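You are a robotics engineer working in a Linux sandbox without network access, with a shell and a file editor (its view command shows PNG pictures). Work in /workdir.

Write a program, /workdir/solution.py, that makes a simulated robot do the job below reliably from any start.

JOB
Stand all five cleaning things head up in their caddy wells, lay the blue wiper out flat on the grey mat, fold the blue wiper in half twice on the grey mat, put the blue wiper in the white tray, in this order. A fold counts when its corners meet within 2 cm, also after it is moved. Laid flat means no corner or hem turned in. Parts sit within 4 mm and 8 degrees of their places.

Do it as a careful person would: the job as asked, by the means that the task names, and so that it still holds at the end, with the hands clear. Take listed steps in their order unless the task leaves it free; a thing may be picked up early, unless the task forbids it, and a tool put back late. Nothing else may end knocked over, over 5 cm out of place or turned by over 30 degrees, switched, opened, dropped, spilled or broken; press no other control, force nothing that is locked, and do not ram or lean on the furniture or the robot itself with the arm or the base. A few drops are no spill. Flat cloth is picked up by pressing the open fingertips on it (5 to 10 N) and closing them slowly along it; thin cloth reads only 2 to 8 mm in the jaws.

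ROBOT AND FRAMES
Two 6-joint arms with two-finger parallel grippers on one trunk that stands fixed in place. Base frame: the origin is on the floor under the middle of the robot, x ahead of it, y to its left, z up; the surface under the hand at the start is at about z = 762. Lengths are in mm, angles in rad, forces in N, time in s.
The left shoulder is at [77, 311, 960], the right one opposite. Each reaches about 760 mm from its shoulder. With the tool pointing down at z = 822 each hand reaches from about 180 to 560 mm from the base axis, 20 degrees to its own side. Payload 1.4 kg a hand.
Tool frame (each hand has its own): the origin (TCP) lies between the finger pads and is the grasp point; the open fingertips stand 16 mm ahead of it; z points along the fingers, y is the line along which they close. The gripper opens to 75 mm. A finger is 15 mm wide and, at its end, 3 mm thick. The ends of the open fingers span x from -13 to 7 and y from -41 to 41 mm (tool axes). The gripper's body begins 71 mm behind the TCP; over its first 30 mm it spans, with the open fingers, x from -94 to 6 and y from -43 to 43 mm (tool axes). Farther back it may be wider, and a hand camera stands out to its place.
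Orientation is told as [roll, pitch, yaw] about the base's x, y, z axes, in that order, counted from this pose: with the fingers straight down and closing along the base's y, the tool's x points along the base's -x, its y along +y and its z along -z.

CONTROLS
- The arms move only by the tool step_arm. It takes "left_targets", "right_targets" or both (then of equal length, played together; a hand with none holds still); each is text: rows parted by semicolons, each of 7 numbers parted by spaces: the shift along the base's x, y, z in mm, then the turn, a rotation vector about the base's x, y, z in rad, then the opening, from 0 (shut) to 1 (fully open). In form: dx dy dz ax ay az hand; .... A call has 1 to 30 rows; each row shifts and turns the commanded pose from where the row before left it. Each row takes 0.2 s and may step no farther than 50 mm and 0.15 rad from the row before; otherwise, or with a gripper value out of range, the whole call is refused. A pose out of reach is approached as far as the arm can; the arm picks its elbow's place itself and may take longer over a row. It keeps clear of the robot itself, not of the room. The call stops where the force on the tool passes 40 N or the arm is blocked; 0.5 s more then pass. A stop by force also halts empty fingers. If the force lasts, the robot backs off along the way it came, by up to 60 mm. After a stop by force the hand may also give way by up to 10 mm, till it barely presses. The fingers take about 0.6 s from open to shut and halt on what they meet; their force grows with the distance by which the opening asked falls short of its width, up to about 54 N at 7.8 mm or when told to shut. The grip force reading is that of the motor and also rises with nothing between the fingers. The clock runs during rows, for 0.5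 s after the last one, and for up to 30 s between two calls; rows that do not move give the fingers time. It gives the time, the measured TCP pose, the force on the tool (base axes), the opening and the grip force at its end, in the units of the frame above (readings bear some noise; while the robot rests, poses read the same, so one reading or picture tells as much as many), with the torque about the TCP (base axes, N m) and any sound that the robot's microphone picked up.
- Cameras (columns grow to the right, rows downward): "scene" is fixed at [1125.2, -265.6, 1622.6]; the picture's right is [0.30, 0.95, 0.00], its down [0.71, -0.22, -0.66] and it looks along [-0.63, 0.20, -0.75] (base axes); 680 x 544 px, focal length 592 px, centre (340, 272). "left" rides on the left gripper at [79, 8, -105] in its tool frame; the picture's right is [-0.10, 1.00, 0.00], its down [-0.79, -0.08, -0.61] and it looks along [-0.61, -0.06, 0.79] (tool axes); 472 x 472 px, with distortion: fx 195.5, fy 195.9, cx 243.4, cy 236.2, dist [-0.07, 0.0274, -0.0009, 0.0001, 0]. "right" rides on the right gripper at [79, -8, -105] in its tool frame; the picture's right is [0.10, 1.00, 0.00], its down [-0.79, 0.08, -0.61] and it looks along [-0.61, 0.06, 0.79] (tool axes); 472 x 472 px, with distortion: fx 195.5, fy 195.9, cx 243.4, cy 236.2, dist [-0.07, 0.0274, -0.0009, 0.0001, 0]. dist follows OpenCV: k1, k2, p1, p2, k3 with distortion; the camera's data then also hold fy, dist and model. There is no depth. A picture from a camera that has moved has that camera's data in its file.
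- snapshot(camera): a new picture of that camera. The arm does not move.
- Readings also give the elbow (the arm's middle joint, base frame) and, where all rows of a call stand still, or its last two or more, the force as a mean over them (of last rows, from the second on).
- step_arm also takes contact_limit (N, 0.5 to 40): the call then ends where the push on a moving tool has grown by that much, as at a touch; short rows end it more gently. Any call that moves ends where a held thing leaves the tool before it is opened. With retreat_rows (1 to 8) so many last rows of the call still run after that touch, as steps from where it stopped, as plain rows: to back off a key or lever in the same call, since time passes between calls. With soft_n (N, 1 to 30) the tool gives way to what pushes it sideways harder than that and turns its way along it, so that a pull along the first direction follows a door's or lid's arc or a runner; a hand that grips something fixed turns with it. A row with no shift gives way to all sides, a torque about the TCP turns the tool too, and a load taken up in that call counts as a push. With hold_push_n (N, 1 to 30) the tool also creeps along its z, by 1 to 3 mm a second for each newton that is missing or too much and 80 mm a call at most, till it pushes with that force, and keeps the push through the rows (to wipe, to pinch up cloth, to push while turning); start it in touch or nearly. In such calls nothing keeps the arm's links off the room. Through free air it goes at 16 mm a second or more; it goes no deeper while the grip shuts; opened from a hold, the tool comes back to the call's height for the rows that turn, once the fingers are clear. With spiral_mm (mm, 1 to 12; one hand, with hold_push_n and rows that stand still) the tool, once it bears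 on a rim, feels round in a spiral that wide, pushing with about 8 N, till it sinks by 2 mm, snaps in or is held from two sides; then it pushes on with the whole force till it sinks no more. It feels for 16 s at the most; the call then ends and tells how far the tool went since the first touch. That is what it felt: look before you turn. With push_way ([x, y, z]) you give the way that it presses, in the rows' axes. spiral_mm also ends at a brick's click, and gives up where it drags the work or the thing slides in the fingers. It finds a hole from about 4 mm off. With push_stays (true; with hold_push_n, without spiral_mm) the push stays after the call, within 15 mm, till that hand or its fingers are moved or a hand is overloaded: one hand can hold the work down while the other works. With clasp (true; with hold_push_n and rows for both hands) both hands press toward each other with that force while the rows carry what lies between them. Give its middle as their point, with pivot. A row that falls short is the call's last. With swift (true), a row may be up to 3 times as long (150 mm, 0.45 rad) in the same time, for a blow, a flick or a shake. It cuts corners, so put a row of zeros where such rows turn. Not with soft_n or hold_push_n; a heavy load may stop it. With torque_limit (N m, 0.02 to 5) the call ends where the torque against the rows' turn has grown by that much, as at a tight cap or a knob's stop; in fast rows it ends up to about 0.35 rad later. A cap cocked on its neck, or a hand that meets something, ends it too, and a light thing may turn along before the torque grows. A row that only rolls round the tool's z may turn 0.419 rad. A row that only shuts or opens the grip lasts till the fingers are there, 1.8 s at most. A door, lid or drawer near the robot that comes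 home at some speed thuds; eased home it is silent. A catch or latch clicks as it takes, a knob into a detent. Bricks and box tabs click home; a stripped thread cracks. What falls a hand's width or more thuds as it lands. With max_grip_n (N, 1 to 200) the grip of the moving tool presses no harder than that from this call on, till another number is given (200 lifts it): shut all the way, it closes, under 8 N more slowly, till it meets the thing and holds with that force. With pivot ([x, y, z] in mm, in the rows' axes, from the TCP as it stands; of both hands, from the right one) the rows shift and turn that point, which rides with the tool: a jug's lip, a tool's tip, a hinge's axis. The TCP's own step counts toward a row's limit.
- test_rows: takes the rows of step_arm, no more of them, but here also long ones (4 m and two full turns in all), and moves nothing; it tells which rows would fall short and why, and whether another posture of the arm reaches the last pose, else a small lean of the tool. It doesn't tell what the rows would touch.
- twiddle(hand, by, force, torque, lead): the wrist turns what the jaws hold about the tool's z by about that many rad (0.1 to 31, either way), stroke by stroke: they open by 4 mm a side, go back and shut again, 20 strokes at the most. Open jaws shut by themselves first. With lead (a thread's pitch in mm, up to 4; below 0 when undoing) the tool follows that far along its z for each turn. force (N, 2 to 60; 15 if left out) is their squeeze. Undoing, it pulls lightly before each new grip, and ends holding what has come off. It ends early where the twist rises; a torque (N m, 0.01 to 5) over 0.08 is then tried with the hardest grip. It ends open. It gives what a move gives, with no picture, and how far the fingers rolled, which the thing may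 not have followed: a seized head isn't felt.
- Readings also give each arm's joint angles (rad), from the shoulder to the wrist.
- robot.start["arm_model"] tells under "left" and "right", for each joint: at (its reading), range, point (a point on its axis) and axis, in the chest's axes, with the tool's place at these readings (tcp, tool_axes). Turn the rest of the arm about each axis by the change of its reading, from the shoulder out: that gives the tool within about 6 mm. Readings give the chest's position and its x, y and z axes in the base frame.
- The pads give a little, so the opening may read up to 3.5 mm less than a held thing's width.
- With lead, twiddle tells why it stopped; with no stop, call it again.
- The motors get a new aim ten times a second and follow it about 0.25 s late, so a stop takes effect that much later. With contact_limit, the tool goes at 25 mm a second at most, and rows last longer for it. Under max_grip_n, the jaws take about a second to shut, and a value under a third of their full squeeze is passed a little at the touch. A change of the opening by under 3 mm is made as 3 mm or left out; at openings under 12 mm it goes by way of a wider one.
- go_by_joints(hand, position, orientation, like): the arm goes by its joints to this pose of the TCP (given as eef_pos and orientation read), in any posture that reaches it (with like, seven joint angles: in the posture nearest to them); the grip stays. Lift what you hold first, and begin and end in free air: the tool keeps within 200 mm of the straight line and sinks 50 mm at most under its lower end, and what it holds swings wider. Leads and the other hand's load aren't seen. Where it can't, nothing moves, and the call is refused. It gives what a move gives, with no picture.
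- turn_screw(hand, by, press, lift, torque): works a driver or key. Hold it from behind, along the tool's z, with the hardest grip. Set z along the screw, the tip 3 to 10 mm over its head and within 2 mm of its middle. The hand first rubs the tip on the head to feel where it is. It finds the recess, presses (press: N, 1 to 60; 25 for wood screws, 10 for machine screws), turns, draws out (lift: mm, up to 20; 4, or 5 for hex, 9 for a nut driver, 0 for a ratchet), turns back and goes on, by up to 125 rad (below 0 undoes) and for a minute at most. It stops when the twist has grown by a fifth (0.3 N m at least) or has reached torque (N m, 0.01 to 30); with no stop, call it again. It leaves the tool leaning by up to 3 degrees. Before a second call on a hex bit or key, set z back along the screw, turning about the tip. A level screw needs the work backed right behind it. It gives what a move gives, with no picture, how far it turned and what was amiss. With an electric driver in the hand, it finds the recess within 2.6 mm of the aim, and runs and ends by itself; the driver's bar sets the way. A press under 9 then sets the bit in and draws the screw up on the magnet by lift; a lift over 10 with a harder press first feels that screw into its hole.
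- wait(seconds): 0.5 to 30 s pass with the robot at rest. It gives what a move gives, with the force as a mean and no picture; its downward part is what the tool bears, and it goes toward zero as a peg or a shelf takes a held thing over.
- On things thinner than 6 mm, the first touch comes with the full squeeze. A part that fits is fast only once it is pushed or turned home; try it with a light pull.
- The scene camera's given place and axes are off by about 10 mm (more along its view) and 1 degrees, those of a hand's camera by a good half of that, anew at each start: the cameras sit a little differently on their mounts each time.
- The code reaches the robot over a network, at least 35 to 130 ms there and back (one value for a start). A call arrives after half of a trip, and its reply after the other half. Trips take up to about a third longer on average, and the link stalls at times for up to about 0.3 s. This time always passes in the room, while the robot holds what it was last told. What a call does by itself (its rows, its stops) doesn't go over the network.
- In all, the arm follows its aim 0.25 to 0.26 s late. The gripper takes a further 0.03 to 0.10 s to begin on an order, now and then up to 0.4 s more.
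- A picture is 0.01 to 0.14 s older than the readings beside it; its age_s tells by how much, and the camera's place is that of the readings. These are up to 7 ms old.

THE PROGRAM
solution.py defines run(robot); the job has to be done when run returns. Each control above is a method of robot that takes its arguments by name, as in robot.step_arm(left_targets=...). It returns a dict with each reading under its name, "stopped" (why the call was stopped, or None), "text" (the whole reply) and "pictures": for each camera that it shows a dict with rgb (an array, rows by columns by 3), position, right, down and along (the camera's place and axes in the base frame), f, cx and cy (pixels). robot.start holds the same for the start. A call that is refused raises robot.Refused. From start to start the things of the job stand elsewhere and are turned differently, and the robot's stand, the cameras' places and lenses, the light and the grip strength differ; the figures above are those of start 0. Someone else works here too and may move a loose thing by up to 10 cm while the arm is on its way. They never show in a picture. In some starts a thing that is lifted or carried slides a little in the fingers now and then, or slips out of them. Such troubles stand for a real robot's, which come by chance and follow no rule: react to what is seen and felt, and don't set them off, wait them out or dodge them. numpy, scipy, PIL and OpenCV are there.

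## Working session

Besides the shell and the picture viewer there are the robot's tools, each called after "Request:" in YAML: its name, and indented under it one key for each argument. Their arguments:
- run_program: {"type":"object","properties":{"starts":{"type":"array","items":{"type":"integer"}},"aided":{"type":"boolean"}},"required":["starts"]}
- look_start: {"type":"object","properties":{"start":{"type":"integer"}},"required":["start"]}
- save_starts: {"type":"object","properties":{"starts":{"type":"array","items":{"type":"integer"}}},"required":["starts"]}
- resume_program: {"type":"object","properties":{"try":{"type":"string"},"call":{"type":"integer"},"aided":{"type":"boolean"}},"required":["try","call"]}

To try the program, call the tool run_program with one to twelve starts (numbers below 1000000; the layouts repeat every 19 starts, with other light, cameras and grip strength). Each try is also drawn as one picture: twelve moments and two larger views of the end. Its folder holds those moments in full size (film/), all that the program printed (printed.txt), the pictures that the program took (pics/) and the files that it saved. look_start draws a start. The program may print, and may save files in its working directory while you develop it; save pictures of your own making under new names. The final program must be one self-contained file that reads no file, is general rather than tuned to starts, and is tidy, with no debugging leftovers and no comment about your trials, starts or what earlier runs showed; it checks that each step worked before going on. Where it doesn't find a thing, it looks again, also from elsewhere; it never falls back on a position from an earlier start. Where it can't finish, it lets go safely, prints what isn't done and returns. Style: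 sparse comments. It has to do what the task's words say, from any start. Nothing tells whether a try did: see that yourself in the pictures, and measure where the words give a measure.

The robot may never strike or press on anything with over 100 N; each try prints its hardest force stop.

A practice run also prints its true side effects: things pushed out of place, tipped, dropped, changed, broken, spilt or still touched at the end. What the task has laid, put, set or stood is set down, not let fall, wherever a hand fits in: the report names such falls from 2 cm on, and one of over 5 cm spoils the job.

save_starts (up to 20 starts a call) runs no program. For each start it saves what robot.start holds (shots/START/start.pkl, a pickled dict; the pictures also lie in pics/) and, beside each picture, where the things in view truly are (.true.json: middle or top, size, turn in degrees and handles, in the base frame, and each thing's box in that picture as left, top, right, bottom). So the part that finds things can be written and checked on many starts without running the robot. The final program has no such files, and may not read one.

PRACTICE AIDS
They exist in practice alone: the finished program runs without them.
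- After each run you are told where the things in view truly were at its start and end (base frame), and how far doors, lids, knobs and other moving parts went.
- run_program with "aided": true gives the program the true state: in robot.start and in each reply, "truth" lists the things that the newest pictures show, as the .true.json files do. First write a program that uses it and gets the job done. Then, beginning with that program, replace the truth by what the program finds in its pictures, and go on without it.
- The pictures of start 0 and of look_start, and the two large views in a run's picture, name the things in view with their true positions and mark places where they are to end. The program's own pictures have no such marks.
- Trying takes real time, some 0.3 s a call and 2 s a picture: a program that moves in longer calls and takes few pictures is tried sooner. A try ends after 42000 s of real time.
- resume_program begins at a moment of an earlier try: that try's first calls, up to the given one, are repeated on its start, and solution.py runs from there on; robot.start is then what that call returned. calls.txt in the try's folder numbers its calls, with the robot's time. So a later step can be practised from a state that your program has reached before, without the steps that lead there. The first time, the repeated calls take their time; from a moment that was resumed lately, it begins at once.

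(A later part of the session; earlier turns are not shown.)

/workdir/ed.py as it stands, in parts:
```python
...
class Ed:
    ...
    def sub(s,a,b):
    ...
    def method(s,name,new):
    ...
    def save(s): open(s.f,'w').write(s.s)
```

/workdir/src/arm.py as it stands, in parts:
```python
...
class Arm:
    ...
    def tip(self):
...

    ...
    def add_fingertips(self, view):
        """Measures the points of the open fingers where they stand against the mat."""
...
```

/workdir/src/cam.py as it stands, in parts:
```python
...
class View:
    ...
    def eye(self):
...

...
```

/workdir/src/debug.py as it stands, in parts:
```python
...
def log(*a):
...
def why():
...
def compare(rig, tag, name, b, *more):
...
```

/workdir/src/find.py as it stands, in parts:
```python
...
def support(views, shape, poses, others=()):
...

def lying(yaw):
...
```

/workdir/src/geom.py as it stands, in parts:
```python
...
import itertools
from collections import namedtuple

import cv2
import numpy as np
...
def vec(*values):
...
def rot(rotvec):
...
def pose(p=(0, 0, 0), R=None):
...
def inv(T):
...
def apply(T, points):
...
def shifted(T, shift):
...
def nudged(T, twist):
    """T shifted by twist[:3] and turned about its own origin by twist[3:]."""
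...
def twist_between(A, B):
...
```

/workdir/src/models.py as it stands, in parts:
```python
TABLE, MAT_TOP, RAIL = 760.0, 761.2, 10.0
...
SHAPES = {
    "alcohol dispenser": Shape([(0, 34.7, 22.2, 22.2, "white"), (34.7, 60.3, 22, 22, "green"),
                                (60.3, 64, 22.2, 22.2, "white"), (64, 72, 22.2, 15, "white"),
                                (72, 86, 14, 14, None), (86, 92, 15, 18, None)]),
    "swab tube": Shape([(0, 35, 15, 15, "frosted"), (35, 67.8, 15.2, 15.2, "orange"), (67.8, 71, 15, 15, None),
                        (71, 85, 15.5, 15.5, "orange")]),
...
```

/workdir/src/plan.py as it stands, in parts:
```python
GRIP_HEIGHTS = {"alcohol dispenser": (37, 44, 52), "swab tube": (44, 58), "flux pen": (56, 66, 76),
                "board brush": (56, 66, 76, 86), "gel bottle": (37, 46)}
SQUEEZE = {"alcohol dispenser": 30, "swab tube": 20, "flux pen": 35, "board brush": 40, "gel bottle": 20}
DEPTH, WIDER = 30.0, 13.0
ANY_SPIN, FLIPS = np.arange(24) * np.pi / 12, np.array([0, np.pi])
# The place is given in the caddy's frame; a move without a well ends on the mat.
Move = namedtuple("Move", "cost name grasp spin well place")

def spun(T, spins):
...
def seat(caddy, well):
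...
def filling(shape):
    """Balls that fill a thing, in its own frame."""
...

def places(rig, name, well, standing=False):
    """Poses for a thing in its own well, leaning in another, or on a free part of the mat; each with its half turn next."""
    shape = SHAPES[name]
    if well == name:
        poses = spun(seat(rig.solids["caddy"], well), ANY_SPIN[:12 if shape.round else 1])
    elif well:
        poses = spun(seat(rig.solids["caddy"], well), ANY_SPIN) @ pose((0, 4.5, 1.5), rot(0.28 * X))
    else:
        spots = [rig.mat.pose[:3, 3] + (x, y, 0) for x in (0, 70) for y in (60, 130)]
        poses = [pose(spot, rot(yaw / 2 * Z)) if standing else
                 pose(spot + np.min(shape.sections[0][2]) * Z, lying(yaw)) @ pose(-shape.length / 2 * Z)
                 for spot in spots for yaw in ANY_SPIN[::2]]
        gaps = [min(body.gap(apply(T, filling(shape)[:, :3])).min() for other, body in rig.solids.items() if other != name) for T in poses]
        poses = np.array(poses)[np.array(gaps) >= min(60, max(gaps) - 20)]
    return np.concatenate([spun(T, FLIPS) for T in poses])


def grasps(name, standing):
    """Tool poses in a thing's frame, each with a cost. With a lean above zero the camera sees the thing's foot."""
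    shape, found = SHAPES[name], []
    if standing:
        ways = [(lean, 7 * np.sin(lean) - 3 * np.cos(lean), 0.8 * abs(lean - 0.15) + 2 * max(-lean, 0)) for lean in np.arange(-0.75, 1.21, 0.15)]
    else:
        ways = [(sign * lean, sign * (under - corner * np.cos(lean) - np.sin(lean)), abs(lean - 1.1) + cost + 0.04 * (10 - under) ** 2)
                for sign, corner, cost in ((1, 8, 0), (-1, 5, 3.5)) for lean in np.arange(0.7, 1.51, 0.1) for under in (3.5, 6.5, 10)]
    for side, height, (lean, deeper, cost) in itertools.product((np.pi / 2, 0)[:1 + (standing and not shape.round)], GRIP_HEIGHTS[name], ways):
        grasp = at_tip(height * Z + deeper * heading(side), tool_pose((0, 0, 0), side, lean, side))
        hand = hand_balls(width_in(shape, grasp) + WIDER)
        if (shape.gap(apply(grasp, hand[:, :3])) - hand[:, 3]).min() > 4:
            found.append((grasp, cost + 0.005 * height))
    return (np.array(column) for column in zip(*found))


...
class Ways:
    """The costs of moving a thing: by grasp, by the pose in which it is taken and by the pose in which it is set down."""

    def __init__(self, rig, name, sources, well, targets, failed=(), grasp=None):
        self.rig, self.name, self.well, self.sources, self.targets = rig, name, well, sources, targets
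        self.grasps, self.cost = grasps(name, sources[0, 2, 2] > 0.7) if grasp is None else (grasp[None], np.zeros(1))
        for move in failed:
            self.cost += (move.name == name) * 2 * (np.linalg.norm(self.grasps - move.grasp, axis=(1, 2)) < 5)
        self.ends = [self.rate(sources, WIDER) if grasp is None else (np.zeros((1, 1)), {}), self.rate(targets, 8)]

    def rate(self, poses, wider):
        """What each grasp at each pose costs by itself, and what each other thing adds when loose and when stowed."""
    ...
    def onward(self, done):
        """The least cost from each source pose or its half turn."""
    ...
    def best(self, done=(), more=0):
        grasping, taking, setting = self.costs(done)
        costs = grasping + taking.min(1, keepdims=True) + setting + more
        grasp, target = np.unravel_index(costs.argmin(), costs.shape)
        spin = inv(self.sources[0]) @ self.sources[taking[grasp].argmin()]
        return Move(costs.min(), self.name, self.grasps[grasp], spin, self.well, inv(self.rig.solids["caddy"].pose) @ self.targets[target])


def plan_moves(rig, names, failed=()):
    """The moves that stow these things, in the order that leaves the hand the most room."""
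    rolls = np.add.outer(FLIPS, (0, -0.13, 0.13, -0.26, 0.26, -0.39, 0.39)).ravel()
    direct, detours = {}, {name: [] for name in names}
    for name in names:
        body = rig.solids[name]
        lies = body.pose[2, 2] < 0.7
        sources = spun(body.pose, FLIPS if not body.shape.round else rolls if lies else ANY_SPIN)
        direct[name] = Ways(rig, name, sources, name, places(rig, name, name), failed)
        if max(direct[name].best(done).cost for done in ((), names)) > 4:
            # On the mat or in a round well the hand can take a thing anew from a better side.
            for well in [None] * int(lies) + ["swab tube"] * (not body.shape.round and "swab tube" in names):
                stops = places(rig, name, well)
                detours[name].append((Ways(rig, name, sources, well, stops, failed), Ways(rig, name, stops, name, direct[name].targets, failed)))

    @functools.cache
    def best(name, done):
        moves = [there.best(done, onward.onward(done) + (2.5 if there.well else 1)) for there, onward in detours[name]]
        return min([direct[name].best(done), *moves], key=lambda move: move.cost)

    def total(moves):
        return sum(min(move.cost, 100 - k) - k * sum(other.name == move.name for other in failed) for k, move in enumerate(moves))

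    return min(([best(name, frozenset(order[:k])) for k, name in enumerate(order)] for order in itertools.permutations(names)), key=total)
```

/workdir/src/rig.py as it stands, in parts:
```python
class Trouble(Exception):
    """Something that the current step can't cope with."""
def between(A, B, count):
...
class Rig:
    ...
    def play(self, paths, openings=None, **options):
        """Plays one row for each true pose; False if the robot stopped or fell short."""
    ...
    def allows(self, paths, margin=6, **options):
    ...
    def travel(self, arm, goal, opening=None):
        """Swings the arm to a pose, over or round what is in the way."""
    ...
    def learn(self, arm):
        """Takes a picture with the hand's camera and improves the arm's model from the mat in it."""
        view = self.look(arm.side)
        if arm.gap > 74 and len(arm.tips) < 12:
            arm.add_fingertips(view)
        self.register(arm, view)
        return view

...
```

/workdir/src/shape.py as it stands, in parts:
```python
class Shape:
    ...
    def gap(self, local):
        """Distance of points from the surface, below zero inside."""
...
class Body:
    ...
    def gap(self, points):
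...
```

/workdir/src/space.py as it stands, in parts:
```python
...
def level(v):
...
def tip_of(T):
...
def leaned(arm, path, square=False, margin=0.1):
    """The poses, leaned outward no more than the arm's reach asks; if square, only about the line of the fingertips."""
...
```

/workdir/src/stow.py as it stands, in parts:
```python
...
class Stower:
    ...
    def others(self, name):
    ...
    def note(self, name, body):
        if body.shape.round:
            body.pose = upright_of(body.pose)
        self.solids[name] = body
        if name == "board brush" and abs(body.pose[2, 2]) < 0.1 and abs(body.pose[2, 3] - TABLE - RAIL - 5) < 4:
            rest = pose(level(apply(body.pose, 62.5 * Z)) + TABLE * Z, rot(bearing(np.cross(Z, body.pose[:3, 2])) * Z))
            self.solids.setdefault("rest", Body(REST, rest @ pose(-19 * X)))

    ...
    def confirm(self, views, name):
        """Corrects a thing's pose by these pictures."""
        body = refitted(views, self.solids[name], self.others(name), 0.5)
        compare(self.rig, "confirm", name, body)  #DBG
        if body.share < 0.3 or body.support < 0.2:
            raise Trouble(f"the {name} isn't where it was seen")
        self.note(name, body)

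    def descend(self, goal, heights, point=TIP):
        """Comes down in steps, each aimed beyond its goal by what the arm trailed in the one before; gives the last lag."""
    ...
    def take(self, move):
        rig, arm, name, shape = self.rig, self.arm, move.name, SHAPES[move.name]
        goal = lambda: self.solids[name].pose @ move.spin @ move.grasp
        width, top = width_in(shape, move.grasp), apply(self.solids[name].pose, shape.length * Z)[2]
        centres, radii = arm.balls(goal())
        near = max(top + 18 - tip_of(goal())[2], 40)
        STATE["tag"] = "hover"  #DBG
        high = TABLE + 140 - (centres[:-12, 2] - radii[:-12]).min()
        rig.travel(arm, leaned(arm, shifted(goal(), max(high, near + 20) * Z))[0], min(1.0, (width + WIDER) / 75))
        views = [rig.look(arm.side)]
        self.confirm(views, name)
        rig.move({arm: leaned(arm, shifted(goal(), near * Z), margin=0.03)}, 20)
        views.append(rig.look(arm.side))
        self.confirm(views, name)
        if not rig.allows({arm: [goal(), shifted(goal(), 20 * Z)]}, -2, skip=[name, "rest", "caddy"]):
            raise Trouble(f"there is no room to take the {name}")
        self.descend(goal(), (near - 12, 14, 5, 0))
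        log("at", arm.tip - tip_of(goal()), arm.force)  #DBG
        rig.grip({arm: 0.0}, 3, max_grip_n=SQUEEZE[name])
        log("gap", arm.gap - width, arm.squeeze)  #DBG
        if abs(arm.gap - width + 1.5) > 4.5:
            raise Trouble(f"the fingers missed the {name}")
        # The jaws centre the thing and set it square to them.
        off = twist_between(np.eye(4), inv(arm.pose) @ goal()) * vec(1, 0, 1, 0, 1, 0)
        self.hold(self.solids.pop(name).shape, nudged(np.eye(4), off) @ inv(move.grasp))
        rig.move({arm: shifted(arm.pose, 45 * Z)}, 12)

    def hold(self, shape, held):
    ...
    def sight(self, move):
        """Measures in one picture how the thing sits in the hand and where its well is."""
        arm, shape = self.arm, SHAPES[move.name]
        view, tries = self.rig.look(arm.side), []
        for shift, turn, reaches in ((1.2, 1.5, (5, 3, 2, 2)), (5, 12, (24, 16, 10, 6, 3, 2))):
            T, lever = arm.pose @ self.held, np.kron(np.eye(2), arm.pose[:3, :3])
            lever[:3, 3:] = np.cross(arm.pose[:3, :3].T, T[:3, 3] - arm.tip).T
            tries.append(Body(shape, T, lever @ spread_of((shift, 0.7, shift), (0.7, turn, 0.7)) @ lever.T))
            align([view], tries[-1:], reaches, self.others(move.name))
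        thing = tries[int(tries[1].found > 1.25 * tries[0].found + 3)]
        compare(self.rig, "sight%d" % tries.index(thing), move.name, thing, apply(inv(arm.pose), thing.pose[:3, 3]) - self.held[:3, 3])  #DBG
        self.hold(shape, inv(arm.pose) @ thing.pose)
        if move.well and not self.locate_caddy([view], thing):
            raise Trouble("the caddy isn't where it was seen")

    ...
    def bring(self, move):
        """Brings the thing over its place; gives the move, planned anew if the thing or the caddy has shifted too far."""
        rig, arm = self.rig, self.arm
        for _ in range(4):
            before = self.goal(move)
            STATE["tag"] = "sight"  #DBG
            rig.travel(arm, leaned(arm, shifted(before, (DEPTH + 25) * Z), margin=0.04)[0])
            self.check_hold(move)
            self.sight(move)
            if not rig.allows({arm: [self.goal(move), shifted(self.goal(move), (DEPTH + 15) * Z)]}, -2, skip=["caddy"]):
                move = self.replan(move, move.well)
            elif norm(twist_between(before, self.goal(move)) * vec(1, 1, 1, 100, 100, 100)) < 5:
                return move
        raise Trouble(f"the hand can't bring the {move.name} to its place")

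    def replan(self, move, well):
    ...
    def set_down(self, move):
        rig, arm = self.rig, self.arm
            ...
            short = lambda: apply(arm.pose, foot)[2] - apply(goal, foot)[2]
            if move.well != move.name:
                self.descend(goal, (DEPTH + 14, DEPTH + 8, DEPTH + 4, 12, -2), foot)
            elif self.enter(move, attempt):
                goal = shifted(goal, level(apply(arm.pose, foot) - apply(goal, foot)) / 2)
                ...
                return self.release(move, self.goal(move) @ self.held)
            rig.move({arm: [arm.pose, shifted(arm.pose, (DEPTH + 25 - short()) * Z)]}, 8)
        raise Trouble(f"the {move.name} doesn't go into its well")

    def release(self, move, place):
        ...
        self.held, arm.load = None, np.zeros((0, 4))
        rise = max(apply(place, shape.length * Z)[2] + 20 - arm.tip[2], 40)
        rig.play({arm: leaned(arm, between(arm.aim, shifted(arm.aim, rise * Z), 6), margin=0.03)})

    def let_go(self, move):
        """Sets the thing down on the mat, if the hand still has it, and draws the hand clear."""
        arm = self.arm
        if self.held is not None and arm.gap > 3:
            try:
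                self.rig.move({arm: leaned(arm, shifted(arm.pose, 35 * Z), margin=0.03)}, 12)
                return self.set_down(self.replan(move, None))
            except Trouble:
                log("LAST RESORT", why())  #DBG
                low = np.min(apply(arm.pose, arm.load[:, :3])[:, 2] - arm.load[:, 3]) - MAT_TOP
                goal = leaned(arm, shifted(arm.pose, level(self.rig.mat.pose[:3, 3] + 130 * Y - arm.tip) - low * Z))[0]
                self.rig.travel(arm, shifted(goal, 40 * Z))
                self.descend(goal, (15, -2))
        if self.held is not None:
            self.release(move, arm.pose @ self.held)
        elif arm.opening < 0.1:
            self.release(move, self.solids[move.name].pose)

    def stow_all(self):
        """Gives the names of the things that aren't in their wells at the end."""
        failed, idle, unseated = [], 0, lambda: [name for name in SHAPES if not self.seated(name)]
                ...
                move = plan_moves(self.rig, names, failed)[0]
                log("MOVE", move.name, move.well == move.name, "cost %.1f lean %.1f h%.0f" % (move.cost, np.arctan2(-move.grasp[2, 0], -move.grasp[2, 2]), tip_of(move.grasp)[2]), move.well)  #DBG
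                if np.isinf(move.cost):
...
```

```bash
cd /workdir && cp -r src old/src_097 && cat > /tmp/e.py <<'E'
from ed import Ed
e=Ed('rig.py')
e.sub('''        if arm.gap > 74 and len(arm.tips) < 12:
            arm.add_fingertips(view)
''','')
e.save()
e=Ed('plan.py')
e.sub('"flux pen": (56, 66, 76),','"flux pen": (42, 49, 56, 66, 76),')
e.sub('"board brush": (56, 66, 76, 86)','"board brush": (48, 56, 66, 76, 86)')
e.sub('''# The place is given in the caddy's frame; a move without a well ends on the mat.
Move = namedtuple("Move", "cost name grasp spin well place")''','''# The place is given in the caddy's frame; a move that doesn't go home ends on the mat.
Move = namedtuple("Move", "cost name grasp spin home place")''')
a=e.s.index('def places('); b=e.s.index('def grasps(')
e.s=e.s[:a]+'''def homes(rig, name):
    return spun(seat(rig.solids["caddy"], name), ANY_SPIN if SHAPES[name].round else FLIPS)


def free_places(rig, name, standing):
    """Poses for a thing on a free part of the mat, each with its half turn next."""
    shape = SHAPES[name]
    spots = [rig.mat.pose[:3, 3] + (x, y, 0) for x in (-60, 0, 70) for y in (60, 130)]
    poses = [pose(spot, rot(yaw / 2 * Z)) if standing else
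             pose(spot + np.min(shape.sections[0][2]) * Z, lying(yaw)) @ pose(-shape.length / 2 * Z)
             for spot in spots for yaw in ANY_SPIN[::2]]
    gaps = [min(body.gap(apply(T, filling(shape)[:, :3])).min() for other, body in rig.solids.items() if other != name) for T in poses]
    return np.concatenate([spun(T, FLIPS) for T, gap in zip(poses, gaps) if gap >= min(60, max(gaps) - 20)])


'''+e.s[b:]
e.sub("found.append((grasp, cost + 0.005 * height))","found.append((grasp, cost + 0.005 * abs(height - 0.45 * shape.length)))")
e.sub("def __init__(self, rig, name, sources, well, targets, failed=(), grasp=None):\n        self.rig, self.name, self.well, self.sources, self.targets = rig, name, well, sources, targets",
"def __init__(self, rig, name, sources, targets=None, failed=(), grasp=None):\n        self.rig, self.name, self.sources, self.home = rig, name, sources, targets is None\n        self.targets = homes(rig, name) if self.home else targets")
e.sub("self.rate(targets, 8)]","self.rate(self.targets, 8)]")
e.sub("spin, self.well, inv(","spin, self.home, inv(")
e.sub("Ways(rig, name, sources, name, places(rig, name, name), failed)","Ways(rig, name, sources, failed=failed)")
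e.sub('''            # On the mat or in a round well the hand can take a thing anew from a better side.
            for well in [None] * int(lies) + ["swab tube"] * (not body.shape.round and "swab tube" in names):
                stops = places(rig, name, well)
                detours[name].append((Ways(rig, name, sources, well, stops, failed), Ways(rig, name, stops, name, direct[name].targets, failed)))
''','''            # On the mat the hand can take a thing anew from a better side.
            for standing in (True, False)[:1 + lies]:
                stops = free_places(rig, name, standing)
                detours[name].append((Ways(rig, name, sources, stops, failed), Ways(rig, name, stops), 3 if standing else 1))
''')
e.sub("onward.onward(done) + (2.5 if there.well else 1)) for there, onward in","onward.onward(done) + more) for there, onward, more in")
e.save()
e=Ed('stow.py')
e.sub("62.5 * Z","56 * Z")
e.sub("if body.share < 0.3 or body.support < 0.2:","if body.share < 0.3 or min(body.support, support(views[-1:], body.shape, body.pose, self.others(name))) < 0.2:")
e.sub('compare(self.rig, "confirm", name, body)','compare(self.rig, "confirm", name, body, "%.2f" % support(views[-1:], body.shape, body.pose, self.others(name)))')
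e.sub('''        if not rig.allows({arm: [goal(), shifted(goal(), 20 * Z)]}, -2, skip=[name, "rest", "caddy"]):''','''        if not rig.allows({arm: [goal(), shifted(goal(), 20 * Z)]}, -3, skip=[name, "rest"]):''')
e.sub("if move.well and not self.locate_caddy","if move.home and not self.locate_caddy")
e.sub("move = self.replan(move, move.well)","move = self.replan(move.name, move.home)")
e.method('replan','''    def replan(self, name, home):
        stands = SHAPES[name].length < 100
        for targets in [None] if home else [free_places(self.rig, name, standing) for standing in (stands, not stands)]:
            move = Ways(self.rig, name, np.eye(4)[None], targets, grasp=inv(self.held)).best()
            if np.isfinite(move.cost):
                return move
        raise Trouble(f"the hand can't bring the {name} to its place")
''')
e.sub('''            if move.well != move.name:
                self.descend(goal, (DEPTH + 14, DEPTH + 8, DEPTH + 4, 12, -2), foot)
''','''            if not move.home:
                self.descend(goal, (DEPTH, 16), foot)
                place = nudged(goal @ self.held, twist_between(arm.pose, arm.aim) * vec(0, 0, 0, 1, 1, 0))
                self.descend(place @ inv(self.held), (8, 3, -1, -3), foot)
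                log("stood", np.degrees(twist_between(arm.pose, goal)[3:]))  #DBG
''')
e.sub("rig.move({arm: [arm.pose, shifted(arm.pose, (DEPTH + 25 - short()) * Z)]}, 8)","self.rise(DEPTH + 25 - short())")
e.sub("        rig.move({arm: shifted(arm.pose, 45 * Z)}, 12)\n","        self.rise(45)\n")
e.sub('''        rise = max(apply(place, shape.length * Z)[2] + 20 - arm.tip[2], 40)
        rig.play({arm: leaned(arm, between(arm.aim, shifted(arm.aim, rise * Z), 6), margin=0.03)})
''','''        self.rise(max(apply(place, shape.length * Z)[2] + 20 - arm.tip[2], 40))

    def rise(self, height):
        start = self.arm.pose
        self.rig.play({self.arm: leaned(self.arm, between(start, shifted(start, height * Z), 6), margin=0.03)})
''')
e.method('let_go','''    def let_go(self, move):
        """Sets the thing down on the mat, if the hand still has it, and draws the hand clear."""
        rig, arm = self.rig, self.arm
        if self.held is not None and arm.gap > 3:
            self.rise(35)
            with suppress(Trouble):
                return self.set_down(self.replan(move.name, False))
        if self.held is not None and arm.gap > 3:
            log("LAST RESORT", why())  #DBG
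            low = np.min(apply(arm.pose, arm.load[:, :3])[:, 2] - arm.load[:, 3]) - MAT_TOP
            goals = [shifted(arm.pose, level(T[:3, 3] - arm.tip) - low * Z) for T in free_places(rig, move.name, True)[::24]]
            for goal in [goal for goal in goals if rig.allows({arm: [goal, shifted(goal, 40 * Z)]})][:1]:
                with suppress(Trouble):
                    rig.travel(arm, shifted(goal, 40 * Z))
                    rig.move({arm: goal}, 5, contact_limit=12)
        if self.held is not None:
            self.release(move, arm.pose @ self.held)
        elif arm.opening < 0.1:
            self.release(move, self.solids[move.name].pose)
''')
e.sub('''move.name, move.well == move.name, "cost''','''move.name, move.home, "cost''')
e.sub("tip_of(move.grasp)[2]), move.well)","tip_of(move.grasp)[2]), 'up %.0f' % move.place[2, 2])")
e.sub("                if move.well != move.name:\n                    break","                if not move.home:\n                    break")
e.save()
e=Ed('geom.py'); e.sub("from collections import namedtuple\n","from collections import namedtuple\nfrom contextlib import suppress\n"); e.save()
E
PYTHONPATH=. python3 /tmp/e.py; grep -n "\.well" src/*.py t_p.py lt.py; cat t_p.py; cat lt.py
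```

```text
t_p.py:11:        out.append('%s%s c%.1f b%.1f h%.0f q%.2f'%(m.name.split()[1][:3],'' if m.well==m.name else '>'+str(m.well)[:4],m.cost,np.arctan2(-G[2,0],-G[2,2]),tip_of(G)[2],rig.left.joints_for(Q)[2])+(' r%.2f'%P[2,1] if abs(P[2,1])>.05 else ''))
exec(open('fake.py').read())
import time
for n in map(int,sys.argv[1:]):
    rig=layout_rig(n,False); t0=time.time(); b=rig.solids['board brush']
    rig.solids['rest']=Body(REST,pose(level(apply(b.pose,(-19,0,62.5)))+TABLE*Z))
    p=rig.solids['flux pen']; c=apply(p.pose,60*Z); c[2]=767.5 if c[2]<772 else 777.5; R=lying(wrap(bearing(p.pose[:3,0]),np.pi)); p.pose=pose(c-60*R[:,2],R)
    M=plan_moves(rig,list(SHAPES)); out=[]
    for m in M:
        if m.name.split()[1] not in ('pen','brush') and m.cost<1.8: out.append(m.name.split()[1][:3]); continue
        G=m.grasp; P=rig.solids[m.name].pose@m.spin@G; Q=rig.solids['caddy'].pose@m.place@G
        out.append('%s%s c%.1f b%.1f h%.0f q%.2f'%(m.name.split()[1][:3],'' if m.well==m.name else '>'+str(m.well)[:4],m.cost,np.arctan2(-G[2,0],-G[2,2]),tip_of(G)[2],rig.left.joints_for(Q)[2])+(' r%.2f'%P[2,1] if abs(P[2,1])>.05 else ''))
    print(n,' | '.join(out),'%.0fs'%(time.time()-t0))
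import sys,re,glob
# lt.py NNN : compact log of the things step
def things(d):
    n=int(d.split('start')[1]); o=[f'{n}(L{n%19}):']
    for l in open(d+'/dbg.txt'):
        m=re.match(r'\[(\d+) #(\d+)\] (.*)',l)
        if not m: o.append(l.strip()[:110]); continue
        t,c,s=m.groups(); w=s.split(); nums=lambda k=0:[float(x) for x in re.findall(r'\[([^\]]*)\]',s)[k].split()]; R=lambda k=0:str([round(v) for v in nums(k)]).replace(' ','')
        if w[0]=='MOVE': o.append('|%s %s%s'%(c,w[2][:3],'' if w[3]=='True' else '>'+w[9][:4])+(' b'+w[7]+' c'+w[5] if float(w[5])>4 else ''))
        elif w[0] in('at','rim') and max(map(abs,nums()))>3: o.append(w[0]+R())
        elif w[0]=='in' and nums()[2]>-6: o.append('x')
        elif w[0]=='WIGGLE': o.append('W%.0f'%float(w[1]))
        elif w[0]=='home' and 24>abs(nums()[2])>3.5: o.append('home%.0f'%nums()[2])
        elif w[0]=='sight1': o.append('slid'+R(-1))
        elif w[0]=='caddy' and 'NONE' not in s and s.endswith(']') and max(map(abs,nums(-1)))>6: o.append('cad'+R(-1))
        elif w[0] in('confirm','locate','caddy') and len(w)>4 and (float(w[2][1:])<.3 or float(w[4][1:])<.3 or 'LOST' in s or w[0]!='caddy' and 'tilt' in s and max(map(abs,nums()))>6): o.append('(#%s %s)'%(c,' '.join(w[:5])+(R() if '[' in s else '')+' LOST'*('LOST' in s)))
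        elif w[0]=='stopped': o.append('#%s stop:%s'%(c,s.split(':',1)[-1][:60]))
        elif w[0] in('TROUBLE','LAST'): o.append('#%s !%s'%(c,s[8:] if re.search('room|way|reach|RESORT',s.split(' l reach')[0].split(' r reach')[0]) else s[8:].split(' l reach')[0]))
        elif w[0]=='LEFT': o.append('t%s %s'%(t,s))
        elif w[0]=='SEATS':
            bad=[m for m in re.findall(r'(\w+) \[(-?\d+), (-?\d+), (-?\d+)\] t(\d+)',s) if max(abs(int(m[1])),abs(int(m[2])),abs(int(m[3])-6))>2 or int(m[4])>2]; o.append(str(bad) if bad else 'seats ok'); break
        elif w[0].startswith('Trace') or 'File' in s: o.append(s[:100])
    return ' '.join(o)
if __name__=='__main__':
  for d in sorted(glob.glob(f'runs/{sys.argv[1]}_*'),key=lambda s:int(s.split('start')[1])): print(things(d))
```

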